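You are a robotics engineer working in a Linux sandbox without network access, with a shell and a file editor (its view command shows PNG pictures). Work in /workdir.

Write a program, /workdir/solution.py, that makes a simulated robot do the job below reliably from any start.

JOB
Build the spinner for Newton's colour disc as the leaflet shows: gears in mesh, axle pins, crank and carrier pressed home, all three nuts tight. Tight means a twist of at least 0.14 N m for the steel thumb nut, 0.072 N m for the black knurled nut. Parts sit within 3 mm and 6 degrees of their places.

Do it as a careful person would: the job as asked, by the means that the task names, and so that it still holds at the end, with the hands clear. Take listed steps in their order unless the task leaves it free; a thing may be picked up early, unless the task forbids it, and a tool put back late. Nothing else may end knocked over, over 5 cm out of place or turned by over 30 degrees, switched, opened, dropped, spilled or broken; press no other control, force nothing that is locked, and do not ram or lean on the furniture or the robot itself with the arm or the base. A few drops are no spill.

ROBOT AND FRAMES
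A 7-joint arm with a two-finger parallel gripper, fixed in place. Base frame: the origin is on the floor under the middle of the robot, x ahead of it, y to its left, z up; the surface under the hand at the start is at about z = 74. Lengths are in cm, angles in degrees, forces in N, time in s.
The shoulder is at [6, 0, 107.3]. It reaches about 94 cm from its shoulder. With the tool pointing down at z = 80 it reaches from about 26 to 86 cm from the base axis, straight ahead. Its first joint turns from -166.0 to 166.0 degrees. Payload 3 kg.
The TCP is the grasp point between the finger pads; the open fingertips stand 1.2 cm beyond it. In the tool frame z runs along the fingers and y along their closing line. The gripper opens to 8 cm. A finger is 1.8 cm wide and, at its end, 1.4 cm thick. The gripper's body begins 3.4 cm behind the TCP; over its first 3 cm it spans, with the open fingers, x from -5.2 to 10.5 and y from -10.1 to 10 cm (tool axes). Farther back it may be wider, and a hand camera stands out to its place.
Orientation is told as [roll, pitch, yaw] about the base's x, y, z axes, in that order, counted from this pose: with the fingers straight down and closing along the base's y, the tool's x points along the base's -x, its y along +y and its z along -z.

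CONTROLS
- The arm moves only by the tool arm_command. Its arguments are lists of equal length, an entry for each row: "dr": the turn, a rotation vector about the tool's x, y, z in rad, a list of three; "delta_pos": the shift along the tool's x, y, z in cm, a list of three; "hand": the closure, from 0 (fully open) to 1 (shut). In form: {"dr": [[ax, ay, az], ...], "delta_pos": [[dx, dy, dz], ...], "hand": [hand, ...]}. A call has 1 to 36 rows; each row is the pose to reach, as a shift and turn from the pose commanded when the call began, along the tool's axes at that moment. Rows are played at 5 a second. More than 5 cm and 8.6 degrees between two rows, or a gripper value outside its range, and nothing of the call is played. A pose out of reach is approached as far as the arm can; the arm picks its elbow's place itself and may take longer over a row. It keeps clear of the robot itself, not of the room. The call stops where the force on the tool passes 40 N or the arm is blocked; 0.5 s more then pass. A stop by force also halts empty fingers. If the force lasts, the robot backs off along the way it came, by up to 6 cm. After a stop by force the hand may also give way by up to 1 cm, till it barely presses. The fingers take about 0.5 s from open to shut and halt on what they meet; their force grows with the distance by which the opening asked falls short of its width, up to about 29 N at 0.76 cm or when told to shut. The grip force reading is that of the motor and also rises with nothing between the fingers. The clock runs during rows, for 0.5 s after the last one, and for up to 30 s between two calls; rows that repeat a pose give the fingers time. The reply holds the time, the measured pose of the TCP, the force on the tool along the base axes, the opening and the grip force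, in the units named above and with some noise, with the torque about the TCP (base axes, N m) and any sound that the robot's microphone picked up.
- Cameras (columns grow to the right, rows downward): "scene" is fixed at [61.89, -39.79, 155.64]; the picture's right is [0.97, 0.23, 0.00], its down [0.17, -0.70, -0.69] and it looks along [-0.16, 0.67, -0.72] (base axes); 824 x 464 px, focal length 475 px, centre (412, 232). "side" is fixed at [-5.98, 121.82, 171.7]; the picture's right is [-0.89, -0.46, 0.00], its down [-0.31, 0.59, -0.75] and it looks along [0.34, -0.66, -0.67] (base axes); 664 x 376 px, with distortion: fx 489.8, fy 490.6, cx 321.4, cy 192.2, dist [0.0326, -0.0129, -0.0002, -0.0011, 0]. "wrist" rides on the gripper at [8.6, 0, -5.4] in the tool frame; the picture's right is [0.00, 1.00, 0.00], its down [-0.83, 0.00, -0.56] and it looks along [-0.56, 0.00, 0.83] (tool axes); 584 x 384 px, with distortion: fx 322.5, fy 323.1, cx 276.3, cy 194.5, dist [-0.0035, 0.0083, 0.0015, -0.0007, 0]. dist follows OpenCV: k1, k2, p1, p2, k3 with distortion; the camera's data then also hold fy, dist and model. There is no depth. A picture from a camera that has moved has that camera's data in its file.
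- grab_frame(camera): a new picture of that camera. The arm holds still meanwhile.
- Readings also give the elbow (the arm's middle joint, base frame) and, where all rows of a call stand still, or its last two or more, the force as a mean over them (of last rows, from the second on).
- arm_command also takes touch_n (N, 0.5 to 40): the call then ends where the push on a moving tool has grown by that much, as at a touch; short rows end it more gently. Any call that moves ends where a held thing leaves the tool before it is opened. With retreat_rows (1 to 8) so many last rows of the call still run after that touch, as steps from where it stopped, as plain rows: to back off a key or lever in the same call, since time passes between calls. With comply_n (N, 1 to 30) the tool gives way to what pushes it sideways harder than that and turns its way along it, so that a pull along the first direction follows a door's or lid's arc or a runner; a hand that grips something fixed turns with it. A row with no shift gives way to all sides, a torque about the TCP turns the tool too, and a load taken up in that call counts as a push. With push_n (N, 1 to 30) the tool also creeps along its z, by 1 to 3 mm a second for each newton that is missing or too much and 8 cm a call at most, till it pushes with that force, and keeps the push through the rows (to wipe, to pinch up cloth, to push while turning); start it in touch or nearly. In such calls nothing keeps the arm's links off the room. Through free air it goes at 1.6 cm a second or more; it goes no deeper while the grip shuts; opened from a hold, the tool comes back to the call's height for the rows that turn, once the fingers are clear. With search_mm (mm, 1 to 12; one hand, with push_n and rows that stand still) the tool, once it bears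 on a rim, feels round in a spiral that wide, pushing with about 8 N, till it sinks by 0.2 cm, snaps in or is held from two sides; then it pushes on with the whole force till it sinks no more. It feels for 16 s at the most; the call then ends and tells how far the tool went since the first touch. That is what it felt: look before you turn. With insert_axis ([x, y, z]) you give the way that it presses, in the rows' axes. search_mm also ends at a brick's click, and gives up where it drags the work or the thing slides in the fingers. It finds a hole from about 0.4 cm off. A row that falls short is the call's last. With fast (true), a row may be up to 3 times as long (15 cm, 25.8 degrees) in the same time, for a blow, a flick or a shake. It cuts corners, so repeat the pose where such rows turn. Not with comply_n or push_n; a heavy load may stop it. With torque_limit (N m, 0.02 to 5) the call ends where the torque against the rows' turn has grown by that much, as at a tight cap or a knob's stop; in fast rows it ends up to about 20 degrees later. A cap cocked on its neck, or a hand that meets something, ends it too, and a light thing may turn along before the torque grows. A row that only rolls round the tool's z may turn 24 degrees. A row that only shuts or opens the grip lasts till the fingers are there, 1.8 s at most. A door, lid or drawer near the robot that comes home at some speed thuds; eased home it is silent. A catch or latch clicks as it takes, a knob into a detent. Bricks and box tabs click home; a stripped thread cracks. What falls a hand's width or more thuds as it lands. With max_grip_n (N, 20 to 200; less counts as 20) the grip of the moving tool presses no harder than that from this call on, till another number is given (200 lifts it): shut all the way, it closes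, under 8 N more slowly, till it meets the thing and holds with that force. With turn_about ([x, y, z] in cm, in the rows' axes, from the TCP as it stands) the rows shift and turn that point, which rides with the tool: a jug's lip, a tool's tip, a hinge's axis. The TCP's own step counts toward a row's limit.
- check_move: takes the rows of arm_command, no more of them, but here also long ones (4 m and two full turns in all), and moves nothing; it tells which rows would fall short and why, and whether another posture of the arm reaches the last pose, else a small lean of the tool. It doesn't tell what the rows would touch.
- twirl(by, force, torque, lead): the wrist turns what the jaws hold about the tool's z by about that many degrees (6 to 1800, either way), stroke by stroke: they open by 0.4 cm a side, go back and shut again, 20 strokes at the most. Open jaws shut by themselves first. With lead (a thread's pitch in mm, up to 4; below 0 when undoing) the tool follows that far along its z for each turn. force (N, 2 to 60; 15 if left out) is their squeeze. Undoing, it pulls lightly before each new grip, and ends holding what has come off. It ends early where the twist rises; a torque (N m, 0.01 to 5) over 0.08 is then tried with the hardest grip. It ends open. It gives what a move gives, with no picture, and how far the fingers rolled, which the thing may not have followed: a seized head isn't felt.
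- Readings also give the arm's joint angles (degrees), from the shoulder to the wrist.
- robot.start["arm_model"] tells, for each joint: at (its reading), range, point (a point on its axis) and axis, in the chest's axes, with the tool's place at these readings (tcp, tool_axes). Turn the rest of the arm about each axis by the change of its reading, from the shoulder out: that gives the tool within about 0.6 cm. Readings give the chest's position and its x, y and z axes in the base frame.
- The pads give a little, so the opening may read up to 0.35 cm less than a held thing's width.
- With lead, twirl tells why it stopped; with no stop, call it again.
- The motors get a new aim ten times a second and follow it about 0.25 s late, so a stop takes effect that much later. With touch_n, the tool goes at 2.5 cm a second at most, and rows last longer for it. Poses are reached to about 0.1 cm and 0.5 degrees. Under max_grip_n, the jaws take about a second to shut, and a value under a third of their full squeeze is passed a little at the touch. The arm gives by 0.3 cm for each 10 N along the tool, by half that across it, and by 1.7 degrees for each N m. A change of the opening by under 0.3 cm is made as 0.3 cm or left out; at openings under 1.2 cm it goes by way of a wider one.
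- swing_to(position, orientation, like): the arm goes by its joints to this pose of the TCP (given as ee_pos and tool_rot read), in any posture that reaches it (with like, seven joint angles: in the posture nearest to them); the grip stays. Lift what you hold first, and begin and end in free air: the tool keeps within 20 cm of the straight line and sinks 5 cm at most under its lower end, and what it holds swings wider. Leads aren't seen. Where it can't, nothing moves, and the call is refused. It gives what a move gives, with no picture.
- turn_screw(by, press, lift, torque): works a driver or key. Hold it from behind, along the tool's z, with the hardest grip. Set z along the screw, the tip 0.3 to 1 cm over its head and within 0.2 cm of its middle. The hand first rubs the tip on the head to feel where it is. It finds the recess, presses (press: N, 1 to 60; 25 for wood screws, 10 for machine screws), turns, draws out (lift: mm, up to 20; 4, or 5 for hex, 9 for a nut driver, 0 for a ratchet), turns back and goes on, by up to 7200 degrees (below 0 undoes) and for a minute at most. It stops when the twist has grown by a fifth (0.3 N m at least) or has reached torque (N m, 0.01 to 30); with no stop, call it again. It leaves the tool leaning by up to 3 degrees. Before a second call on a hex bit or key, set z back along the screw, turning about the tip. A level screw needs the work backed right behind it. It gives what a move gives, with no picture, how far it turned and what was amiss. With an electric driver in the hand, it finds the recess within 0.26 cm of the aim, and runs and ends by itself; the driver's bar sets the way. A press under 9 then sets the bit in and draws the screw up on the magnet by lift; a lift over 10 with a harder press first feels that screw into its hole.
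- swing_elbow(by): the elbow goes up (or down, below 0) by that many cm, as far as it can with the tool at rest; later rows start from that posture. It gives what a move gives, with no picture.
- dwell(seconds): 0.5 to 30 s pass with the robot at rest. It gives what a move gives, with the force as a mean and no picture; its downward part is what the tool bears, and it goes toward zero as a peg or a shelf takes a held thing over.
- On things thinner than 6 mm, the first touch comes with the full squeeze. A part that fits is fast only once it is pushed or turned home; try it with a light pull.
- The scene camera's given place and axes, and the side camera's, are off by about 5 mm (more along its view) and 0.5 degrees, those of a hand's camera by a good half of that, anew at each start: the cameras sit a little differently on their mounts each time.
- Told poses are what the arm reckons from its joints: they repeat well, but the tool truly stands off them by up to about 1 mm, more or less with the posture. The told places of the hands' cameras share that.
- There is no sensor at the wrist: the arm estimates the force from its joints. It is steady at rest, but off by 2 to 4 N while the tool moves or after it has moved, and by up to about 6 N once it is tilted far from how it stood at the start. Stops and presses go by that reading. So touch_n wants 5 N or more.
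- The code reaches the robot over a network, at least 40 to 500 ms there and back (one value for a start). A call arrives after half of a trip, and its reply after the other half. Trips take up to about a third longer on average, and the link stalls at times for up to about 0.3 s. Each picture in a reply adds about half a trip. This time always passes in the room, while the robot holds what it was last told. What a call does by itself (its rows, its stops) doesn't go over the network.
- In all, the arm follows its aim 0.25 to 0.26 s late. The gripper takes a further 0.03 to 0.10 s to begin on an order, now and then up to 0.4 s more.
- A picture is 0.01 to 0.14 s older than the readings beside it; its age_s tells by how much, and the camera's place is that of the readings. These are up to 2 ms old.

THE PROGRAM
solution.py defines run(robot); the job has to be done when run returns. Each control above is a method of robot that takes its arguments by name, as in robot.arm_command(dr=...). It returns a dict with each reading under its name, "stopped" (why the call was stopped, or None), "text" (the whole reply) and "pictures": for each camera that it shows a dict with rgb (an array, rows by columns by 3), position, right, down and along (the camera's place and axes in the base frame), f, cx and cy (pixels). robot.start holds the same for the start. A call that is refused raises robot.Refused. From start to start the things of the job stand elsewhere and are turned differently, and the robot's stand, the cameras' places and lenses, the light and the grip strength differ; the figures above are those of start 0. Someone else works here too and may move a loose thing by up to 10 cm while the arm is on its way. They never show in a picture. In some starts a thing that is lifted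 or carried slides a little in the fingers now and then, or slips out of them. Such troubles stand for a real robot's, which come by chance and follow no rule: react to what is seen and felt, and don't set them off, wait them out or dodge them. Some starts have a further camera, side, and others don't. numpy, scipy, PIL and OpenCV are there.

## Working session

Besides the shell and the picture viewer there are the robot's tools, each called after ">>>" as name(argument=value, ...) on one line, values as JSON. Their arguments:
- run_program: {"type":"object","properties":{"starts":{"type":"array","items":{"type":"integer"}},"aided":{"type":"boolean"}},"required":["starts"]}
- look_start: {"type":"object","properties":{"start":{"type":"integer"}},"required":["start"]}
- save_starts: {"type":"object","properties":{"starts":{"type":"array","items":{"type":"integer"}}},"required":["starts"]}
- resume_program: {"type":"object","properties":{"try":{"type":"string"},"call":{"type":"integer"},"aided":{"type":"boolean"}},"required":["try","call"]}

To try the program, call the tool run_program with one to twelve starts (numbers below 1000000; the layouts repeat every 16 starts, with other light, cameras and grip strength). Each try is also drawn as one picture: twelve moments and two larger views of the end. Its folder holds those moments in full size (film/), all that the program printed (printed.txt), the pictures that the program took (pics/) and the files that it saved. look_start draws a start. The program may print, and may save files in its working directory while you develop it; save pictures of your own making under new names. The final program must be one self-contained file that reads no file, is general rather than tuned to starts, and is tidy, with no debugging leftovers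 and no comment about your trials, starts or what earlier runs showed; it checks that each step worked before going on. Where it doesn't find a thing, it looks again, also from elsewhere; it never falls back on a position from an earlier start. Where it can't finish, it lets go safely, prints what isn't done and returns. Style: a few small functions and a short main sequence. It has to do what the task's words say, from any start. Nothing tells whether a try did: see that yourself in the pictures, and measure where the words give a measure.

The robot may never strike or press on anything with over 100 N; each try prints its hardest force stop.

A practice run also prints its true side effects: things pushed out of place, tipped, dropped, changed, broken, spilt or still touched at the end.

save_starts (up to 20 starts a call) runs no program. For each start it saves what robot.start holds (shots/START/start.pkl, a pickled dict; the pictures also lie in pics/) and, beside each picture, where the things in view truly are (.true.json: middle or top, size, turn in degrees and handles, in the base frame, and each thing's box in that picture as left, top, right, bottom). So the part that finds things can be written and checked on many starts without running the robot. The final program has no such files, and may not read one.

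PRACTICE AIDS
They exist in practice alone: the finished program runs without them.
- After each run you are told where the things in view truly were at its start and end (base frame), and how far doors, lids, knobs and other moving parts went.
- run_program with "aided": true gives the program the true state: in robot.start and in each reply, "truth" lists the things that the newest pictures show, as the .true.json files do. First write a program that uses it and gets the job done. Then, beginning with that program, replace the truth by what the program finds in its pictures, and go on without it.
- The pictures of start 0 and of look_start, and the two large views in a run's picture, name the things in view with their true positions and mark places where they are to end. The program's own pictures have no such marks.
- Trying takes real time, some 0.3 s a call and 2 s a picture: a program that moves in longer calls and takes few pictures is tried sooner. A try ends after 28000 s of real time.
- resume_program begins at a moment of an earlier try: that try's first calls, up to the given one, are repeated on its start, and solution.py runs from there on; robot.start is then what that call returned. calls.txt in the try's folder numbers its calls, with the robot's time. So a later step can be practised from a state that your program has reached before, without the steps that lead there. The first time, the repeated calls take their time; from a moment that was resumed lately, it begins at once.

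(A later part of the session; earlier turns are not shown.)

>>> run_program(starts=[107,108,111,96,97,98,99,100,101,102,103,104], aided=true)

```text
start 107: the program ran to its end; ended at 826 s after 358 calls; force stops 0; side effects: none; picture: runs/026_start107/film.png
truly, at the start (base frame, cm): spinner base middle [62.2, 37.1, 78.6], turned -148.0 degrees; pillar middle [61.3, 12.4, 78.5], turned -132.0 degrees; flanged bush middle [70.2, 4.3, 76.9], turned -132.0 degrees; pillar middle [65.8, 8.3, 78.5], turned -132.0 degrees; flanged bush middle [74.7, 0.3, 76.9], turned -132.0 degrees; orange spacer middle [19.6, 50.9, 76.7], turned -127.0 degrees; crank spindle middle [15.3, 63.5, 79.1], turned -37.0 degrees; disc spindle middle [44.6, 51.8, 75.2], turned -168.0 degrees; blue double gear middle [28.9, 53.3, 77.9], turned -37.0 degrees; yellow double gear middle [22.7, 59.2, 77.9], turned -37.0 degrees; bridge bar middle [29.0, 67.6, 77.5], turned -37.0 degrees; colour disc middle [79.5, 10.8, 77.8], turned -132.0 degrees; axle pin middle [10.0, 58.1, 78.0], turned -127.0 degrees; steel thumb nut middle [57.0, 7.5, 76.9], turned -132.0 degrees; axle pin middle [14.8, 54.5, 78.0], turned -127.0 degrees; steel thumb nut middle [61.4, 3.5, 76.9], turned -132.0 degrees
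truly, at the end (base frame, cm): spinner base middle [63.1, 35.5, 78.6], turned -147.0 degrees; pillar middle [53.9, 29.6, 79.0], turned -102.0 degrees; flanged bush middle [70.2, 4.3, 76.9], turned -132.0 degrees; pillar middle [72.3, 41.6, 79.0], turned -132.0 degrees; flanged bush middle [74.7, 0.3, 76.9], turned -132.0 degrees; crank spindle middle [68.2, 38.9, 79.6], turned -106.0 degrees; disc spindle middle [58.0, 32.2, 79.6], turned 19.0 degrees; blue double gear middle [61.4, 34.4, 78.9], turned -115.0 degrees; yellow double gear middle [64.8, 36.6, 79.9], turned -122.0 degrees; bridge bar middle [58.7, 42.8, 74.3], turned -145.0 degrees; colour disc middle [79.5, 10.8, 77.8], turned -132.0 degrees; axle pin middle [64.8, 36.7, 78.5], turned -162.0 degrees; steel thumb nut middle [57.0, 7.5, 76.9], turned -132.0 degrees; axle pin middle [61.4, 34.5, 78.5], turned 180.0 degrees; steel thumb nut middle [61.4, 3.5, 76.9], turned -132.0 degrees; red crank middle [67.0, 17.4, 78.4], turned -42.0 degrees
CRASH

start 108: the program ran to its end; ended at 1052 s after 415 calls; force stops 0; side effects: none; picture: runs/026_start108/film.png
truly, at the start (base frame, cm): spinner base middle [58.9, 47.7, 78.6], turned 76.0 degrees; pillar middle [69.7, 26.8, 78.5], turned -142.0 degrees; flanged bush middle [77.0, 17.3, 76.9], turned -142.0 degrees; pillar middle [73.3, 22.1, 78.5], turned -142.0 degrees; flanged bush middle [80.7, 12.6, 76.9], turned -142.0 degrees; orange spacer middle [27.7, 61.5, 76.7], turned -149.0 degrees; crank spindle middle [28.3, 74.8, 79.1], turned -59.0 degrees; disc spindle middle [10.2, 66.0, 75.2], turned -54.0 degrees; blue double gear middle [37.2, 60.3, 77.9], turned -59.0 degrees; yellow double gear middle [33.6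, 68.1, 77.9], turned -59.0 degrees; bridge bar middle [42.6, 73.5, 77.5], turned -59.0 degrees; colour disc middle [87.3, 22.0, 77.8], turned -142.0 degrees; axle pin middle [21.4, 71.8, 78.0], turned -149.0 degrees; steel thumb nut middle [64.5, 22.9, 76.9], turned -142.0 degrees; axle pin middle [24.5, 66.6, 78.0], turned -149.0 degrees; steel thumb nut middle [68.2, 18.1, 76.9], turned -142.0 degrees
truly, at the end (base frame, cm): spinner base middle [55.8, 45.8, 78.6], turned 72.0 degrees; pillar middle [59.3, 56.2, 79.0], turned -116.0 degrees; pillar middle [52.4, 35.3, 79.0], turned -115.0 degrees; orange spacer middle [55.2, 43.8, 78.4], turned 177.0 degrees; crank spindle middle [53.9, 40.0, 79.6], turned -108.0 degrees; disc spindle middle [57.7, 51.5, 79.6], turned 176.0 degrees; blue double gear middle [56.4, 47.7, 78.9], turned 41.0 degrees; yellow double gear middle [55.2, 43.9, 79.9], turned -107.0 degrees; bridge bar middle [64.0, 43.1, 74.3], turned -109.0 degrees; colour disc middle [87.3, 22.0, 77.8], turned -142.0 degrees; axle pin middle [55.2, 43.9, 78.5], turned -147.0 degrees; steel thumb nut middle [64.5, 22.8, 76.9], turned -142.0 degrees; axle pin middle [56.5, 47.7, 78.5], turned 177.0 degrees; steel thumb nut middle [68.2, 18.1, 76.9], turned -142.0 degrees; red crank middle [76.2, 30.7, 78.4], turned -52.0 degrees; disc carrier middle [81.7, 34.2, 78.5], turned -142.0 degrees
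CRASH

start 111: the program ran to its end; ended at 1000 s after 475 calls; force stops 0; side effects: none; picture: runs/026_start111/film.png
truly, at the start (base frame, cm): spinner base middle [55.2, 45.5, 78.6], turned -98.0 degrees; pillar middle [63.3, 17.8, 78.5], turned -123.0 degrees; flanged bush middle [73.4, 11.2, 76.9], turned -123.0 degrees; pillar middle [68.4, 14.5, 78.5], turned -123.0 degrees; flanged bush middle [78.4, 8.0, 76.9], turned -123.0 degrees; orange spacer middle [25.1, 61.0, 76.7], turned -142.0 degrees; crank spindle middle [24.2, 74.2, 79.1], turned -52.0 degrees; disc spindle middle [21.0, 45.2, 75.0], turned -59.0 degrees; blue double gear middle [34.7, 60.9, 77.9], turned -52.0 degrees; yellow double gear middle [30.2, 68.2, 77.9], turned -52.0 degrees; bridge bar middle [38.5, 74.7, 77.5], turned -52.0 degrees; colour disc middle [81.5, 19.1, 77.8], turned -123.0 degrees; axle pin middle [17.7, 70.4, 78.0], turned -142.0 degrees; steel thumb nut middle [59.8, 12.4, 76.9], turned -123.0 degrees; axle pin middle [21.4, 65.7, 78.0], turned -142.0 degrees; steel thumb nut middle [64.8, 9.1, 76.9], turned -123.0 degrees
truly, at the end (base frame, cm): spinner base middle [55.2, 45.5, 78.6], turned -98.0 degrees; pillar middle [53.8, 34.6, 79.0], turned -99.0 degrees; flanged bush middle [73.4, 11.2, 76.9], turned -123.0 degrees; pillar middle [56.6, 56.4, 79.0], turned -82.0 degrees; flanged bush middle [78.4, 8.0, 76.9], turned -123.0 degrees; crank spindle middle [56.0, 51.5, 79.6], turned -85.0 degrees; disc spindle middle [54.3, 39.5, 79.6], turned 161.0 degrees; blue double gear middle [54.9, 43.5, 78.9], turned -67.0 degrees; yellow double gear middle [55.4, 47.5, 79.8], turned -98.0 degrees; bridge bar middle [66.0,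 43.6, 74.3], turned -99.0 degrees; colour disc middle [81.5, 19.1, 77.8], turned -123.0 degrees; axle pin middle [55.4, 47.5, 78.5], turned 139.0 degrees; steel thumb nut middle [59.8, 12.4, 76.9], turned -123.0 degrees; axle pin middle [54.9, 43.5, 78.5], turned -146.0 degrees; steel thumb nut middle [64.8, 9.1, 76.9], turned -123.0 degrees; red crank middle [68.1, 23.6, 78.4], turned -33.0 degrees
CRASH

start 96: the program ran to its end; ended at 170 s after 54 calls; force stops 0; side effects: none; picture: runs/026_start96/film.png
truly, at the start (base frame, cm): spinner base middle [54.6, 34.7, 78.6], turned 38.0 degrees; pillar middle [66.0, 16.7, 78.5], turned -148.0 degrees; flanged bush middle [72.4, 6.6, 76.9], turned -148.0 degrees; pillar middle [69.2, 11.6, 78.5], turned -148.0 degrees; flanged bush middle [75.6, 1.5, 76.9], turned -148.0 degrees; orange spacer middle [24.5, 51.1, 76.7], turned -137.0 degrees; crank spindle middle [22.5, 64.3, 79.1], turned -47.0 degrees; disc spindle middle [26.9, 42.3, 78.7], turned -32.0 degrees; blue double gear middle [34.1, 51.9, 77.9], turned -47.0 degrees; yellow double gear middle [29.0, 58.8, 77.9], turned -47.0 degrees; bridge bar middle [36.7, 65.9, 77.5], turned -47.0 degrees; colour disc middle [83.1, 10.3, 77.8], turned -148.0 degrees; axle pin middle [16.3, 59.9, 78.0], turned -137.0 degrees; steel thumb nut middle [60.5, 13.2, 76.9], turned -148.0 degrees; axle pin middle [20.4, 55.5, 78.0], turned -137.0 degrees; steel thumb nut middle [63.7, 8.1, 76.9], turned -148.0 degrees
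truly, at the end (base frame, cm): spinner base middle [54.6, 34.7, 78.6], turned 38.0 degrees; pillar middle [66.0, 16.7, 78.5], turned -148.0 degrees; flanged bush middle [72.4, 6.6, 76.9], turned -148.0 degrees; pillar middle [69.2, 11.6, 78.5], turned -148.0 degrees; flanged bush middle [75.6, 1.5, 76.9], turned -148.0 degrees; orange spacer middle [24.5, 51.1, 76.7], turned -137.0 degrees; crank spindle middle [22.5, 64.3, 79.1], turned -47.0 degrees; disc spindle middle [26.9, 42.3, 78.7], turned -32.0 degrees; blue double gear middle [34.1, 51.9, 77.9], turned -47.0 degrees; yellow double gear middle [29.0, 58.8, 77.9], turned -47.0 degrees; bridge bar middle [36.7, 65.9, 77.5], turned -47.0 degrees; colour disc middle [83.1, 10.3, 77.8], turned -148.0 degrees; axle pin middle [16.3, 59.9, 78.0], turned -137.0 degrees; steel thumb nut middle [60.5, 13.2, 76.9], turned -148.0 degrees; axle pin middle [20.4, 55.5, 78.0], turned -137.0 degrees; steel thumb nut middle [63.7, 8.1, 76.9], turned -148.0 degrees
CRASH

start 97: the program ran to its end; ended at 1205 s after 432 calls; force stops 0; side effects: none; picture: runs/026_start97/film.png
truly, at the start (base frame, cm): spinner base middle [56.6, 41.0, 78.6], turned -121.0 degrees; pillar middle [67.8, 24.1, 78.5], turned -123.0 degrees; flanged bush middle [77.8, 17.5, 76.9], turned -123.0 degrees; pillar middle [72.8, 20.8, 78.5], turned -123.0 degrees; flanged bush middle [82.9, 14.2, 76.9], turned -123.0 degrees; orange spacer middle [26.1, 54.4, 76.7], turned -131.0 degrees; crank spindle middle [22.8, 67.3, 79.1], turned -41.0 degrees; disc spindle middle [31.0, 50.1, 79.1], turned -41.0 degrees; blue double gear middle [35.5, 56.1, 77.9], turned -41.0 degrees; yellow double gear middle [29.8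, 62.5, 77.9], turned -41.0 degrees; bridge bar middle [36.8, 70.3, 77.5], turned -41.0 degrees; colour disc middle [86.0, 25.3, 77.8], turned -123.0 degrees; axle pin middle [17.1, 62.4, 78.0], turned -131.0 degrees; steel thumb nut middle [64.2, 18.7, 76.9], turned -123.0 degrees; axle pin middle [21.6, 58.4, 78.0], turned -131.0 degrees; steel thumb nut middle [69.3, 15.4, 76.9], turned -123.0 degrees
truly, at the end (base frame, cm): spinner base middle [56.6, 41.0, 78.6], turned -121.0 degrees; pillar middle [51.0, 31.6, 79.0], turned -106.0 degrees; flanged bush middle [53.5, 35.9, 82.0], turned -26.0 degrees; pillar middle [62.4, 50.4, 79.0], turned -106.0 degrees; flanged bush middle [59.8, 46.3, 82.0], turned -121.0 degrees; orange spacer middle [57.7, 42.8, 78.4], turned -155.0 degrees; crank spindle middle [59.8, 46.2, 79.7], turned -108.0 degrees; disc spindle middle [53.5, 35.9, 79.6], turned -44.0 degrees; blue double gear middle [55.6, 39.3, 78.8], turned -102.0 degrees; yellow double gear middle [57.7, 42.8, 79.8], turned -92.0 degrees; bridge bar middle [56.7, 41.0, 81.6], turned -121.0 degrees; colour disc middle [86.0, 25.4, 77.8], turned -123.0 degrees; axle pin middle [57.7, 42.7, 78.5], turned -136.0 degrees; steel thumb nut middle [51.0, 31.6, 82.6], turned -136.0 degrees; axle pin middle [55.6, 39.3, 78.5], turned -171.0 degrees; steel thumb nut middle [62.3, 50.4, 82.6], turned -135.0 degrees
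CRASH

start 98: the program ran to its end; ended at 173 s after 47 calls; force stops 0; side effects: none; picture: runs/026_start98/film.png
truly, at the start (base frame, cm): spinner base middle [53.8, 58.3, 78.6], turned 60.0 degrees; pillar middle [60.6, 35.5, 78.5], turned -146.0 degrees; flanged bush middle [67.3, 25.6, 76.9], turned -146.0 degrees; pillar middle [64.0, 30.6, 78.5], turned -146.0 degrees; flanged bush middle [70.7, 20.6, 76.9], turned -146.0 degrees; orange spacer middle [16.5, 66.8, 76.7], turned -139.0 degrees; crank spindle middle [14.8, 80.0, 79.1], turned -49.0 degrees; disc spindle middle [12.0, 65.1, 78.7], turned -13.0 degrees; blue double gear middle [26.1, 67.3, 77.9], turned -49.0 degrees; yellow double gear middle [21.2, 74.3, 77.9], turned -49.0 degrees; bridge bar middle [29.1, 81.2, 77.5], turned -49.0 degrees; colour disc middle [77.8, 29.7, 77.8], turned -146.0 degrees; axle pin middle [8.6, 75.8, 78.0], turned -139.0 degrees; steel thumb nut middle [55.2, 31.9, 76.9], turned -146.0 degrees; axle pin middle [12.5, 71.3, 78.0], turned -139.0 degrees; steel thumb nut middle [58.6, 26.9, 76.9], turned -146.0 degrees
truly, at the end (base frame, cm): spinner base middle [53.8, 58.3, 78.6], turned 60.0 degrees; pillar middle [60.6, 35.5, 78.5], turned -146.0 degrees; flanged bush middle [67.3, 25.6, 76.9], turned -146.0 degrees; pillar middle [64.0, 30.6, 78.5], turned -146.0 degrees; flanged bush middle [70.7, 20.6, 76.9], turned -146.0 degrees; orange spacer middle [16.5, 66.8, 76.7], turned -139.0 degrees; crank spindle middle [14.8, 80.0, 79.1], turned -49.0 degrees; disc spindle middle [12.0, 65.1, 78.7], turned -13.0 degrees; blue double gear middle [26.1, 67.3, 77.9], turned -49.0 degrees; yellow double gear middle [21.2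, 74.3, 77.9], turned -49.0 degrees; bridge bar middle [29.1, 81.2, 77.5], turned -49.0 degrees; colour disc middle [77.8, 29.7, 77.8], turned -146.0 degrees; axle pin middle [8.6, 75.8, 78.0], turned -139.0 degrees; steel thumb nut middle [55.2, 31.9, 76.9], turned -146.0 degrees; axle pin middle [12.5, 71.3, 78.0], turned -139.0 degrees; steel thumb nut middle [58.6, 26.9, 76.9], turned -146.0 degrees
CRASH

start 99: the program ran to its end; ended at 357 s after 207 calls; force stops 0; side effects: none; picture: runs/026_start99/film.png
truly, at the start (base frame, cm): spinner base middle [46.3, 43.3, 78.6], turned 64.0 degrees; pillar middle [55.8, 20.0, 78.5], turned -131.0 degrees; flanged bush middle [64.9, 12.1, 76.9], turned -131.0 degrees; pillar middle [60.3, 16.1, 78.5], turned -131.0 degrees; flanged bush middle [69.4, 8.2, 76.9], turned -131.0 degrees; orange spacer middle [16.4, 54.3, 76.7], turned -146.0 degrees; crank spindle middle [16.6, 67.6, 79.1], turned -56.0 degrees; disc spindle middle [20.0, 48.9, 79.1], turned -56.0 degrees; blue double gear middle [26.0, 53.5, 77.9], turned -56.0 degrees; yellow double gear middle [22.1, 61.1, 77.9], turned -56.0 degrees; bridge bar middle [30.8, 66.9, 77.5], turned -56.0 degrees; colour disc middle [74.0, 18.8, 77.8], turned -131.0 degrees; axle pin middle [9.8, 64.3, 78.0], turned -146.0 degrees; steel thumb nut middle [51.5, 15.1, 76.9], turned -131.0 degrees; axle pin middle [13.1, 59.3, 78.0], turned -146.0 degrees; steel thumb nut middle [56.1, 11.2, 76.9], turned -131.0 degrees
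truly, at the end (base frame, cm): spinner base middle [46.3, 43.3, 78.6], turned 64.0 degrees; pillar middle [55.8, 20.0, 78.5], turned -131.0 degrees; flanged bush middle [64.9, 12.1, 76.9], turned -131.0 degrees; pillar middle [60.3, 16.1, 78.5], turned -131.0 degrees; flanged bush middle [69.4, 8.2, 76.9], turned -131.0 degrees; orange spacer middle [45.4, 41.5, 78.4], turned -176.0 degrees; crank spindle middle [16.6, 67.7, 79.1], turned -56.0 degrees; disc spindle middle [48.9, 48.8, 79.6], turned -86.0 degrees; blue double gear middle [47.2, 45.2, 78.9], turned 39.0 degrees; yellow double gear middle [24.1, 59.4, 78.0], turned -62.0 degrees; bridge bar middle [30.9, 66.9, 77.5], turned -56.0 degrees; colour disc middle [74.0, 18.8, 77.8], turned -131.0 degrees; axle pin middle [45.4, 41.5, 78.5], turned 150.0 degrees; steel thumb nut middle [51.5, 15.1, 76.9], turned -131.0 degrees; axle pin middle [47.2, 45.2, 78.5], turned -176.0 degrees; steel thumb nut middle [56.1, 11.2, 76.9], turned -131.0 degrees
Not done: the yellow gear was not found. Still to fit: yellow gear, crank spindle, pillar, pillar, bridge, bush, bush, thumb nut, thumb nut, crank, carrier, colour disc, black nut

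start 100: the program ran to its end; ended at 632 s after 334 calls; force stops 0; side effects: none; picture: runs/026_start100/film.png
truly, at the start (base frame, cm): spinner base middle [50.7, 39.6, 78.6], turned 27.0 degrees; pillar middle [64.6, 21.9, 78.5], turned -146.0 degrees; flanged bush middle [71.3, 11.9, 76.9], turned -146.0 degrees; pillar middle [67.9, 16.9, 78.5], turned -146.0 degrees; flanged bush middle [74.6, 6.9, 76.9], turned -146.0 degrees; orange spacer middle [15.1, 54.0, 76.7], turned -140.0 degrees; crank spindle middle [13.9, 67.2, 79.1], turned -50.0 degrees; disc spindle middle [19.3, 48.9, 79.1], turned -50.0 degrees; blue double gear middle [24.7, 54.1, 77.9], turned -50.0 degrees; yellow double gear middle [20.1, 61.3, 77.9], turned -50.0 degrees; bridge bar middle [28.2, 68.0, 77.5], turned -50.0 degrees; colour disc middle [81.8, 15.9, 77.8], turned -146.0 degrees; axle pin middle [7.5, 63.2, 78.0], turned -140.0 degrees; steel thumb nut middle [59.2, 18.3, 76.9], turned -146.0 degrees; axle pin middle [11.3, 58.6, 78.0], turned -140.0 degrees; steel thumb nut middle [62.5, 13.3, 76.9], turned -146.0 degrees
truly, at the end (base frame, cm): spinner base middle [50.6, 39.6, 78.6], turned 27.0 degrees; pillar middle [60.4, 44.6, 79.0], turned -131.0 degrees; flanged bush middle [56.1, 42.3, 82.0], turned -163.0 degrees; pillar middle [40.8, 34.5, 79.0], turned -159.0 degrees; flanged bush middle [63.3, 21.2, 76.9], turned -170.0 degrees; orange spacer middle [48.8, 38.6, 78.4], turned 177.0 degrees; crank spindle middle [45.2, 36.8, 79.6], turned -127.0 degrees; disc spindle middle [56.0, 42.3, 79.7], turned -95.0 degrees; blue double gear middle [52.4, 40.5, 78.9], turned 28.0 degrees; yellow double gear middle [48.8, 38.7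, 79.8], turned -153.0 degrees; bridge bar middle [50.7, 39.5, 81.6], turned -153.0 degrees; colour disc middle [81.8, 15.9, 77.8], turned -146.0 degrees; axle pin middle [48.8, 38.6, 78.5], turned 114.0 degrees; steel thumb nut middle [59.2, 18.3, 76.9], turned -146.0 degrees; axle pin middle [52.4, 40.5, 78.5], turned 177.0 degrees; steel thumb nut middle [62.5, 13.3, 76.9], turned -146.0 degrees
CRASH

start 101: the program ran to its end; ended at 495 s after 299 calls; force stops 0; side effects: none; picture: runs/026_start101/film.png
truly, at the start (base frame, cm): spinner base middle [47.3, 53.9, 78.6], turned -58.0 degrees; pillar middle [58.0, 29.1, 78.5], turned -144.0 degrees; flanged bush middle [65.1, 19.4, 76.9], turned -144.0 degrees; pillar middle [61.5, 24.2, 78.5], turned -144.0 degrees; flanged bush middle [68.6, 14.5, 76.9], turned -144.0 degrees; orange spacer middle [20.1, 65.9, 76.7], turned -126.0 degrees; crank spindle middle [15.6, 78.4, 79.1], turned -36.0 degrees; disc spindle middle [25.4, 62.1, 79.1], turned -36.0 degrees; blue double gear middle [29.4, 68.5, 77.9], turned -36.0 degrees; yellow double gear middle [23.1, 74.2, 77.9], turned -36.0 degrees; bridge bar middle [29.2, 82.8, 77.5], turned -36.0 degrees; colour disc middle [75.4, 23.8, 77.8], turned -144.0 degrees; axle pin middle [10.4, 72.9, 78.0], turned -126.0 degrees; steel thumb nut middle [52.8, 25.3, 76.9], turned -144.0 degrees; axle pin middle [15.3, 69.4, 78.0], turned -126.0 degrees; steel thumb nut middle [56.3, 20.4, 76.9], turned -144.0 degrees
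truly, at the end (base frame, cm): spinner base middle [47.3, 53.9, 78.6], turned -58.0 degrees; pillar middle [53.1, 44.6, 79.0], turned -112.0 degrees; flanged bush middle [65.1, 19.4, 76.9], turned -144.0 degrees; pillar middle [41.6, 63.3, 79.0], turned -96.0 degrees; flanged bush middle [68.6, 14.5, 76.9], turned -144.0 degrees; crank spindle middle [44.1, 59.1, 79.6], turned -46.0 degrees; disc spindle middle [50.5, 48.8, 79.6], turned -56.0 degrees; blue double gear middle [48.4, 52.2, 78.8], turned -98.0 degrees; yellow double gear middle [46.2, 55.7, 79.9], turned -28.0 degrees; bridge bar middle [56.9, 59.2, 74.3], turned -60.0 degrees; colour disc middle [75.4, 23.8, 77.8], turned -144.0 degrees; axle pin middle [46.2, 55.7, 78.5], turned -135.0 degrees; steel thumb nut middle [52.8, 25.3, 76.9], turned -144.0 degrees; axle pin middle [48.4, 52.2, 78.5], turned -166.0 degrees; steel thumb nut middle [56.3, 20.4, 76.9], turned -144.0 degrees; red crank middle [64.6, 32.8, 78.4], turned -54.0 degrees
CRASH

start 102: the program ran to its end; ended at 1719 s after 570 calls; force stops 0; side effects: none; picture: runs/026_start102/film.png
truly, at the start (base frame, cm): spinner base middle [43.7, 50.6, 78.6], turned 128.0 degrees; pillar middle [54.1, 26.8, 78.5], turned -132.0 degrees; flanged bush middle [63.0, 18.7, 76.9], turned -132.0 degrees; pillar middle [58.6, 22.8, 78.5], turned -132.0 degrees; flanged bush middle [67.4, 14.7, 76.9], turned -132.0 degrees; orange spacer middle [8.5, 59.6, 76.7], turned -123.0 degrees; crank spindle middle [3.4, 71.9, 79.1], turned -33.0 degrees; disc spindle middle [14.0, 56.1, 79.1], turned -33.0 degrees; blue double gear middle [17.7, 62.6, 77.9], turned -33.0 degrees; yellow double gear middle [11.1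, 68.1, 77.9], turned -33.0 degrees; bridge bar middle [16.9, 76.9, 77.5], turned -33.0 degrees; colour disc middle [72.3, 25.1, 77.8], turned -132.0 degrees; axle pin middle [-1.5, 66.2, 78.0], turned -123.0 degrees; steel thumb nut middle [49.8, 22.0, 76.9], turned -132.0 degrees; axle pin middle [3.5, 62.9, 78.0], turned -123.0 degrees; steel thumb nut middle [54.2, 18.0, 76.9], turned -132.0 degrees
truly, at the end (base frame, cm): spinner base middle [43.7, 50.6, 78.6], turned 128.0 degrees; pillar middle [36.9, 59.3, 79.0], turned -90.0 degrees; flanged bush middle [40.0, 55.3, 82.0], turned -52.0 degrees; pillar middle [50.4, 41.9, 79.0], turned -179.0 degrees; flanged bush middle [47.4, 45.8, 82.0], turned -53.0 degrees; orange spacer middle [44.9, 49.0, 78.4], turned -161.0 degrees; crank spindle middle [47.4, 45.8, 79.6], turned -64.0 degrees; disc spindle middle [39.9, 55.3, 79.6], turned -63.0 degrees; blue double gear middle [42.4, 52.1, 78.8], turned -176.0 degrees; yellow double gear middle [44.9, 49.0, 79.8], turned -24.0 degrees; bridge bar middle [43.7, 50.6, 81.6], turned -52.0 degrees; colour disc middle [72.3, 25.2, 77.8], turned -132.0 degrees; axle pin middle [44.9, 49.0, 78.5], turned 154.0 degrees; steel thumb nut middle [36.9, 59.2, 82.6], turned -43.0 degrees; axle pin middle [42.4, 52.1, 78.5], turned -161.0 degrees; steel thumb nut middle [50.4, 41.9, 82.6], turned -62.0 degrees
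CRASH

start 103: the program ran to its end; ended at 448 s after 257 calls; force stops 0; side effects: none; picture: runs/026_start103/film.png
truly, at the start (base frame, cm): spinner base middle [41.9, 38.6, 78.6], turned 18.0 degrees; pillar middle [59.0, 18.6, 78.5], turned -120.0 degrees; flanged bush middle [69.4, 12.7, 76.9], turned -120.0 degrees; pillar middle [64.2, 15.7, 78.5], turned -120.0 degrees; flanged bush middle [74.7, 9.7, 76.9], turned -120.0 degrees; orange spacer middle [14.5, 55.7, 76.7], turned -138.0 degrees; crank spindle middle [12.6, 68.9, 79.1], turned -48.0 degrees; disc spindle middle [18.9, 50.9, 79.1], turned -48.0 degrees; blue double gear middle [24.1, 56.3, 77.9], turned -48.0 degrees; yellow double gear middle [19.1, 63.2, 77.9], turned -48.0 degrees; bridge bar middle [26.9, 70.3, 77.5], turned -48.0 degrees; colour disc middle [77.1, 21.0, 77.8], turned -120.0 degrees; axle pin middle [6.4, 64.5, 78.0], turned -138.0 degrees; steel thumb nut middle [55.8, 13.0, 76.9], turned -120.0 degrees; axle pin middle [10.5, 60.1, 78.0], turned -138.0 degrees; steel thumb nut middle [61.0, 10.0, 76.9], turned -120.0 degrees
truly, at the end (base frame, cm): spinner base middle [42.4, 37.1, 78.6], turned 18.0 degrees; pillar middle [52.8, 40.5, 79.0], turned -115.0 degrees; pillar middle [32.0, 33.6, 79.0], turned -147.0 degrees; crank spindle middle [36.7, 35.2, 79.6], turned -136.0 degrees; disc spindle middle [48.2, 39.0, 79.6], turned -105.0 degrees; blue double gear middle [44.3, 37.7, 78.9], turned 46.0 degrees; yellow double gear middle [40.5, 36.4, 79.9], turned -161.0 degrees; bridge bar middle [39.9, 45.2, 74.3], turned -160.0 degrees; colour disc middle [77.1, 21.0, 77.8], turned -120.0 degrees; axle pin middle [40.5, 36.4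, 78.5], turned 104.0 degrees; steel thumb nut middle [55.8, 13.0, 76.9], turned -120.0 degrees; axle pin middle [44.3, 37.7, 78.5], turned 179.0 degrees; steel thumb nut middle [61.0, 10.0, 76.9], turned -120.0 degrees; red crank middle [63.5, 24.7, 78.4], turned -30.0 degrees; disc carrier middle [67.2, 30.1, 78.5], turned -120.0 degrees; black knurled nut middle [68.8, 5.6, 76.9], turned -120.0 degrees
CRASH

start 104: the program ran to its end; ended at 211 s after 60 calls; force stops 0; side effects: none; picture: runs/026_start104/film.png
truly, at the start (base frame, cm): spinner base middle [60.3, 55.2, 78.6], turned -132.0 degrees; pillar middle [72.1, 27.7, 78.5], turned -119.0 degrees; flanged bush middle [82.5, 21.8, 76.9], turned -119.0 degrees; pillar middle [77.3, 24.8, 78.5], turned -119.0 degrees; flanged bush middle [87.8, 18.9, 76.9], turned -119.0 degrees; orange spacer middle [30.8, 64.4, 76.7], turned -130.0 degrees; crank spindle middle [27.3, 77.2, 79.1], turned -40.0 degrees; disc spindle middle [32.7, 57.3, 78.7], turned 89.0 degrees; blue double gear middle [40.2, 66.2, 77.9], turned -40.0 degrees; yellow double gear middle [34.4, 72.5, 77.9], turned -40.0 degrees; bridge bar middle [41.2, 80.5, 77.5], turned -40.0 degrees; colour disc middle [90.1, 30.2, 77.8], turned -119.0 degrees; axle pin middle [21.7, 72.1, 78.0], turned -130.0 degrees; steel thumb nut middle [68.9, 22.1, 76.9], turned -119.0 degrees; axle pin middle [26.2, 68.2, 78.0], turned -130.0 degrees; steel thumb nut middle [74.1, 19.1, 76.9], turned -119.0 degrees
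truly, at the end (base frame, cm): spinner base middle [60.3, 55.2, 78.6], turned -132.0 degrees; pillar middle [72.1, 27.7, 78.5], turned -119.0 degrees; flanged bush middle [82.5, 21.8, 76.9], turned -119.0 degrees; pillar middle [77.3, 24.8, 78.5], turned -119.0 degrees; flanged bush middle [87.8, 18.9, 76.9], turned -119.0 degrees; orange spacer middle [30.8, 64.4, 76.7], turned -130.0 degrees; crank spindle middle [27.3, 77.2, 79.1], turned -40.0 degrees; disc spindle middle [32.7, 57.3, 78.7], turned 89.0 degrees; blue double gear middle [40.2, 66.2, 77.9], turned -40.0 degrees; yellow double gear middle [34.4, 72.5, 77.9], turned -40.0 degrees; bridge bar middle [41.2, 80.5, 77.5], turned -40.0 degrees; colour disc middle [90.1, 30.2, 77.8], turned -119.0 degrees; axle pin middle [21.7, 72.1, 78.0], turned -130.0 degrees; steel thumb nut middle [68.9, 22.1, 76.9], turned -119.0 degrees; axle pin middle [26.2, 68.2, 78.0], turned -130.0 degrees; steel thumb nut middle [74.1, 19.1, 76.9], turned -119.0 degrees
CRASH
```

```bash
cd /workdir && for d in runs/026_*; do echo "--- $d"; tail -8 $d/log.txt | grep -v "^ *[~^]*$" | cut -c1-190 | tail -4; done
```

```text
--- runs/026_start100
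    MARK(bench, part.name)
  File "solution.py", line 1877, in MARK
    _pk.dump(st, open(f"state_{_N[0]:04d}.pkl", "wb"))
_pickle.PicklingError: Can't pickle <class '<run_path>.Find'>: import of module '<run_path>' failed
--- runs/026_start101
    MARK(bench, part.name)
  File "solution.py", line 1877, in MARK
    _pk.dump(st, open(f"state_{_N[0]:04d}.pkl", "wb"))
_pickle.PicklingError: Can't pickle <class '<run_path>.Find'>: import of module '<run_path>' failed
--- runs/026_start102
    MARK(bench, part.name)
  File "solution.py", line 1877, in MARK
    _pk.dump(st, open(f"state_{_N[0]:04d}.pkl", "wb"))
_pickle.PicklingError: Can't pickle <class '<run_path>.Find'>: import of module '<run_path>' failed
--- runs/026_start103
    MARK(bench, part.name)
  File "solution.py", line 1877, in MARK
    _pk.dump(st, open(f"state_{_N[0]:04d}.pkl", "wb"))
_pickle.PicklingError: Can't pickle <class '<run_path>.Find'>: import of module '<run_path>' failed
--- runs/026_start104
    MARK(bench, part.name)
  File "solution.py", line 1877, in MARK
    _pk.dump(st, open(f"state_{_N[0]:04d}.pkl", "wb"))
_pickle.PicklingError: Can't pickle <class '<run_path>.Find'>: import of module '<run_path>' failed
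--- runs/026_start107
    MARK(bench, part.name)
  File "solution.py", line 1877, in MARK
    _pk.dump(st, open(f"state_{_N[0]:04d}.pkl", "wb"))
_pickle.PicklingError: Can't pickle <class '<run_path>.Find'>: import of module '<run_path>' failed
--- runs/026_start108
    MARK(bench, part.name)
  File "solution.py", line 1877, in MARK
    _pk.dump(st, open(f"state_{_N[0]:04d}.pkl", "wb"))
_pickle.PicklingError: Can't pickle <class '<run_path>.Find'>: import of module '<run_path>' failed
--- runs/026_start111
    MARK(bench, part.name)
  File "solution.py", line 1877, in MARK
    _pk.dump(st, open(f"state_{_N[0]:04d}.pkl", "wb"))
_pickle.PicklingError: Can't pickle <class '<run_path>.Find'>: import of module '<run_path>' failed
--- runs/026_start96
    MARK(bench, part.name)
  File "solution.py", line 1877, in MARK
    _pk.dump(st, open(f"state_{_N[0]:04d}.pkl", "wb"))
_pickle.PicklingError: Can't pickle <class '<run_path>.Find'>: import of module '<run_path>' failed
--- runs/026_start97
    MARK(bench, part.name)
  File "solution.py", line 1877, in MARK
    _pk.dump(st, open(f"state_{_N[0]:04d}.pkl", "wb"))
_pickle.PicklingError: Can't pickle <class '<run_path>.Find'>: import of module '<run_path>' failed
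--- runs/026_start98
    MARK(bench, part.name)
  File "solution.py", line 1877, in MARK
    _pk.dump(st, open(f"state_{_N[0]:04d}.pkl", "wb"))
_pickle.PicklingError: Can't pickle <class '<run_path>.Find'>: import of module '<run_path>' failed
--- runs/026_start99
  yellow gear seen [0.02 0.35 1.92] 0.26 yaw 47
  yellow gear seen [ 0.82  0.1  -2.11] 0.17 yaw -43
NOT DONE the yellow gear was not found
END [] #207 t=356.8 
```

```bash
cd /workdir && awk '/^== yellow/{f=1} f{print NR": "$0}' runs/026_start99/log.txt | sed 's/  */ /g' | cut -c1-170 | head -40; grep PLAN runs/026_start99/log.txt
```

```text
79: == yellow gear #131 t=211.2
80: mate [0.12 0.06] 4.88 0.4
81: gear board [ 0.06 -0.01 0.34] 0.72 of 0.44
82: yellow gear seen [-0.08 -0.06 -0.16] 0.56 yaw 48
83: grip 2.6 [1.3 0.6 0.8] hold([-0.07 -0. ],2.87,-180.0)
84: carry 14 [84 82 82 82 82 82 82 81 81 83 85 88 91 94]
85: MISHAP the arm was stopped on its way: stopped in row 6: the held thing left the tool; the commanded pose is now the measured one [27.63 56.49 82.1 ] 0.0 #144 t=229.4
86: == yellow gear #147 t=233.3
87: mate [0.08 0.08] 4.51 0.62
88: gear board [-0.01 0.01 -0.24] 0.67 of 0.44
89: at home? 0.07
90: SEARCH yellow gear [27.63 56.49] 0 76.45 [23.73 59.79 0. ] 0.9
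91: gear board [-0.11 -0.03 -0.07] 0.90 of 0.61
92: gear board [0. 0.06 0.01] 0.97 of 0.50
93: gear board [0.02 0.02 0.06] 0.95 of 0.51
94: examine [23.91 59.45 0. ] 0 | 0: +2.20 0.59 TRUE [24.1, 59.4, 78.0] tilt 18
95: yellow gear seen [-0.03 0.4 1.2 ] 0.27 yaw 47
96: yellow gear seen [ 0.58 0.11 -5.26] 0.19 yaw -43
97: gear board [ 0.04 -0.08 -0.01] 0.71 of 0.44
98: at home? 0.07
99: SEARCH yellow gear [23.91 59.45] 0 76.45 [23.91 59.75 0. ] 0.97
100: gear board [-0.11 -0.03 -0.05] 0.87 of 0.61
101: gear board [ 0.11 -0.04 -0.24] 0.81 of 0.50
102: gear board [-0.01 0.15 0.34] 0.94 of 0.51
103: examine [23.91 59.42 0. ] 0 | 0: +2.20 0.59 TRUE [24.1, 59.4, 78.0] tilt 18
104: yellow gear seen [-0.02 0.38 1.48] 0.25 yaw 47
105: yellow gear seen [ 0.59 0.14 -5.55] 0.19 yaw -43
106: gear board [ 0.01 -0.09 -0.02] 0.74 of 0.43
107: at home? 0.07
108: SEARCH yellow gear [23.91 59.42] 0 76.45 [24.06 59.87 0. ] 0.96
109: gear board [-0.19 0.01 -0.08] 0.78 of 0.60
110: gear board [ 0.14 -0.03 -0.2 ] 0.85 of 0.51
111: gear board [0.05 0.12 0.22] 0.88 of 0.51
112: examine [23.9 59.42 0. ] 0 | 0: +2.20 0.59 TRUE [24.1, 59.4, 78.0] tilt 18
113: yellow gear seen [0.03 0.44 1.24] 0.26 yaw 47
114: yellow gear seen [ 0.43 0.18 -2.31] 0.19 yaw -43
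115: gear board [-0.02 -0.08 -0.01] 0.76 of 0.44
116: at home? 0.07
117: SEARCH yellow gear [23.9 59.42] 0 76.45 [23.9 59.72 0. ] 0.96
118: gear board [-0.09 0.01 -0.03] 0.77 of 0.61
PLAN {10: 0.61, 13: 0.47, 14: 0.68, 17: 0.61, 11: 1}
```

```bash
cd /workdir && for s in 107 108 111; do echo "--- $s"; grep -A14 -m1 "set down True" runs/026_start$s/log.txt | grep "set down\|lower\|search\|MISHAP\|spindle seen" | cut -c1-60 | sed 's/  */ /g' | tr '\n' '|'; echo; done; grep -h "dragged\|MISHAP" runs/026_*/log.txt | grep -v "on purpose" | sed 's/  */ /g' | cut -c1-130; for s in 107 103 101; do grep -B12 -m1 dragged runs/026_start$s/log.txt | grep "examine" | cut -c1-120; done
```

```text
--- 107
 set down True [25.17 46.21 82.14] yaw 46 lean -55 0.68 [25| lower [ 0.02 0.03 -0.01] [3. 4.1 0. ] #104 t=381.6 stop | disc spindle seen [ 0.04 0.07 15.67] 0.64 yaw 45|
--- 108
 set down True [31.46 55.1 82.12] yaw 46 lean -55 0.65 [25| lower [ 0.05 0.04 -0.08] [-3.6 -1.2 3.1] #59 t=199.9 sto| disc spindle seen [ 0.07 -0.03 4.99] 0.64 yaw 41|
--- 111
 set down True [29.58 55.08 82.18] yaw 46 lean -55 0.67 [25| lower [-0.02 0.06 1.64] [-1. 1.4 0.6] #51 t=149.9 sto| lower [0.21 0.05 1.66] [-1.7 1.5 0.3] #56 t=156.4 stop 5| lower [0.09 0.22 1.62] [-1.2 1.5 1.9] #62 t=163.9 stop 5| lower [-0.15 0.26 1.58] [-2.1 2.6 1.6] #67 t=170.3 sto| lower [-0.26 -0. 1.6 ] [-2. 2.2 1.3] #71 t=175.8 sto| lower [-0.16 -0.12 1.59] [-1.9 2.6 1.3] #77 t=183.4 sto| lower [ 0.15 -0.09 1.58] [-0.1 0.3 2. ] #84 t=192.2 sto| lower [0.41 0.07 1.55] [-0.1 2.3 0.8] #87 t=196.4 stop 5| lower [0.26 0.21 1.52] [-0.6 2.2 0.4] #91 t=201.7 stop 4| lower [0.11 0.36 1.48] [-1.2 0.7 1.4] #98 t=210.4 stop 4| lower [0.05 0.46 1.49] [-1.2 0.7 2.7] #105 t=219.1 stop | lower [-0.17 0.37 1.42] [-2.3 1.1 0.3] #108 t=223.2 st| lower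 [-0.39 0.27 1.4 ] [-1.3 0.6 0.7] #112 t=228.5 st| lower [-0.42 0.08 1.35] [-1. 0.8 1.1] #119 t=237.4 st|
 MISHAP the bush is not home [56.05 42.48 91.87] 7.99 #282 t=520.2 
 MISHAP the fingers missed their hold [67.05 14.89 77.5 ] 0.0 #331 t=627.4 
 dragged [ 2.56 1.57 -0. ] [ 2.59 1.67 -0.04] [-2.3 -0.5 8.2] #295 t=490.0 
 MISHAP the bridge lay too close to something [56.7 59.64 75.81] 0.22 #295 t=490.0 
 MISHAP the fingers missed their hold [58.41 59.85 78.52] 0.0 #567 t=1714.7 
 dragged [ 0.93 -2.85 -0. ] [ 0.68 -2.31 -0.03] [-5.5 13.8 6.5] #253 t=442.3 
 MISHAP the bridge lay too close to something [40.41 44.01 75.82] 0.24 #253 t=442.3 
 MISHAP the arm was stopped on its way: stopped in row 17: the held thing left the tool; the commanded pose is now the measured on
 dragged [ 1.63 -2.52 -0. ] [ 1.1 -1.65 -0.04] [-10.1 16.4 8.2] #354 t=821.6 
 MISHAP the bridge lay too close to something [59.17 41.91 75.81] 0.32 #354 t=821.6 
 dragged [-2.85 0.93 0. ] [-2.2 0.53 -0.03] [13.4 -7.2 7.1] #411 t=1045.3 
 MISHAP the bridge lay too close to something [62.77 43.47 75.82] 0.23 #411 t=1045.3 
 dragged [ 2.96 -0.47 -0. ] [ 2.92 -0.43 0.02] [-3.8 0.6 8.5] #471 t=993.8 
 MISHAP the bridge lay too close to something [66.14 43.86 75.87] 0.2 #471 t=993.8 
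 MISHAP the blue gear is not home [55.66 39.28 89.79] 7.96 #133 t=255.2 
 MISHAP the part does not enter [53.58 35.86 86.63] 1.87 #296 t=597.2 
 MISHAP the arm was stopped on its way: stopped in row 24: the held thing left the tool; the commanded pose is now the measured on
 MISHAP the arm was stopped on its way: stopped in row 6: the held thing left the tool; the commanded pose is now the measured one
    examine [58.07 43.56 33.  ] 0 | 0: +0.00 1.11  TRUE [58.1, 43.5, 74.3] tilt 0
    examine [39.73 46.32 18.  ] 0 | 0: +0.00 1.18  TRUE [39.7, 46.3, 74.3] tilt 0
    examine [ 54.11  57.97 121.5 ] 0 | 0: +0.00 1.21  TRUE [54.1, 58.0, 74.3] tilt 0
```

```bash
cd /workdir && grep -A30 -m1 "set down True" runs/026_start111/log.txt | tail -16 | cut -c1-110 | sed 's/  */ /g'; echo ---100; sh lg2.sh 026_start100 | tail -32 | grep -v "File\|~\|^[0-9]* [a-z_]*(" | cut -c1-150; echo ---97; sh lg2.sh 026_start97 | grep -B7 -A5 "not home\|not enter" | cut -c1-150; echo ---102;  sh lg2.sh 026_start102 | grep -B8 "missed" | cut -c1-170; grep PLAN runs/026_start{97,100,102}/log.txt
```

```text
 lower [-0.32 -0.13 1.33] [-0.6 1.9 0.8] #123 t=242.8 stop 5: touch
 lower [-0.15 -0.34 1.24] [-2. 2.1 1.7] #130 t=251.8 stop 5: touch
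 lower [-0.04 -0.3 1.17] [-0.2 0.7 0.9] #134 t=257.2 stop 5: touch
 lower [ 0.05 -0.25 1.1 ] [-0.3 0.8 -0.5] #140 t=264.9 stop 5: touch
 lower [ 0.31 -0.11 1.02] [-1.2 3.2 1.1] #145 t=271.5 stop 5: touch
 lower [-0.03 0.07 0.95] [-1.9 1.4 -1.4] #148 t=275.7 stop 4: touch
 gear board [ 0.01 -0.01 -0. ] 0.95 of 0.62
 disc spindle seen [ 0.1 -0.35 6.9 ] 0.01 yaw 46
 gear board [-0.03 -0.01 -0.06] 0.94 of 0.56
 disc spindle seen [-0.02 0.26 2.81] 0.07 yaw -44
 gear board [0.02 0.02 0.05] 0.93 of 0.62
 at home? 0.02
 SEARCH disc spindle [29.22 55.87] 100 76.45 [ 27.27 58.27 105. ] 0.49
 gear board [-0.03 0.01 -0.06] 0.87 of 0.46
 gear board [ 0.05 -0. 0.09] 0.91 of 0.61
 gear board [0.05 0.07 0.11] 0.97 of 0.35
---100
157 == bush #302 t=556.5
162 DROPPED at [64.1 17.43 82.04] 6 of 19 #313 t=575.6
164 == bush #317 t=580.8
  (1 leads; last 90 76.45 [66.67 14.52 210.] 0.66)
169 examine [67.01 14.52 292.5] 90 | 0: +2.20 0.40 | 90: +2.20 0.73 | 54: +2.20 0.36 | 180: +2.20 0.34 TRUE [56.1, 42.3, 82.0] tilt 0 [66.9, 14.9, 77.
170 way up 5.35 -80.89 True
171 lift merit 22 cost 9 turn -30
172 scoop [-0.01 0.02 0.45] 0.0 of 2.0 yaw 69 lean 0 #331 t=627.4
173 MISHAP the fingers missed their hold [67.05 14.89 77.5] 0.0 #331 t=627.4
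174 Traceback (most recent call last):
188 return step(bench, *what)
190 MARK(bench, part.name)
193 _pk.dump(st, open(f"state_{_N[0]:04d}.pkl", "wb"))
195 _pickle.PicklingError: Can't pickle <class '<run_path>.Find'>: import of module '<run_path>' failed
196 
---97
75 wiggle [-1.1 1.6 4.1] #124 t=238.1
76 lower [0.02 0.02 0.68] [-1.5 0.2 2.5] #125 t=239.6 touch
77 wiggle [-1.8 0. 5.7] #126 t=243.8
78 lower [0.03 0.04 0.67] [-2.5 0.2 1.] #127 t=245.3 touch
79 wiggle [-1.2 1.9 6.7] #128 t=249.6
80 lower [0.03 0.02 0.67] [-0.9 -0.2 3.8] #129 t=250.9 touch
82 seated [-0. -0.02] rise -0.07 score 0.59
83 MISHAP the blue gear is not home [55.66 39.28 89.79] 7.96 #133 t=255.2
84 == blue gear #136 t=260.6
88 seated [0. 0.] rise -0.09 score 0.52
89 == yellow gear #145 t=273.7
95 in hand [-0. 0.04] rise -0.05 turn -0.53 score 0.40 open 2.62
99 seated [-0. -0.01] rise 0.11 score 0.64
--
  (1 leads; last 0 76.45 [56.88 33.63 0.] 0.85)
159 examine [56.82 33.58 0.] 0 | 0: +2.70 0.83 | 90: +2.70 0.43 | 54: +2.70 0.49 | 180: +2.70 0.58 TRUE [56.9, 33.5, 77.4] tilt 0 [82.9, 14.2, 76.9] t
163 in hand [0. 0.1] rise 0.04 turn 0.00 score 0.66 open 1.87
165 lower [0.04 0.01 3.01] [-0.9 0.6 0.7] #284 t=550.7 touch
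166 search [-1.8 0.8 7.7] #285 t=568.1 went: [0.19, 0.19, 0.02]
167 lower [0.06 0.05 2.98] [-0.5 -0.6 0.2] #291 t=575.3 touch
168 search [-1. 2. 6.6] #292 t=592.7 went: [0.2, -0.52, 0.03]
169 MISHAP the part does not enter [53.58 35.86 86.63] 1.87 #296 t=597.2
170 == bush #297 t=599.6
172 in hand [0. 0.1] rise 0.02 turn 0.00 score 0.61 open 1.87
174 lower [0.05 -0.02 0.63] [-2.3 -0.7 2.5] #306 t=613.2 touch
175 search [-0.2 0.6 1.8] #307 t=621.9 went: [-0.34, -0.25, -0.4] |  
177 bush press [-0.15 -0.14 0.08] [-4. -2.9 23.6] #310 t=627.9
---102
290 == carrier #539 t=1635.6
295 DROPPED at [47.63 49.39 90.7] 9 of 15 #548 t=1655.8
297 == carrier #552 t=1660.7
  (1 leads; last 0 76.45 [55.62 57.42 0.] 0.57)
299 examine [58.44 59.78 0.] 0 | 0: +0.00 0.52 | 63: +0.00 0.33 | 119: +0.00 0.52 TRUE
300 way up 24.64 100.0 True
301 lift merit 25 cost 0 turn -90
302 scoop [-0.03 0.07 0.97] 0.0 of 0.6 yaw 41 lean 0 #567 t=1714.7
303 MISHAP the fingers missed their hold [58.41 59.85 78.52] 0.0 #567 t=1714.7
runs/026_start97/log.txt:PLAN {10: 0.92, 14: 0.57, 15: 1}
runs/026_start100/log.txt:PLAN {11: 0.39, 12: 0.08, 14: 0.21, 16: 0.0, 17: 0.05, 15: 1}
runs/026_start102/log.txt:PLAN {8: 0.12, 13: 0.0, 14: 1, 15: 0.74}
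```

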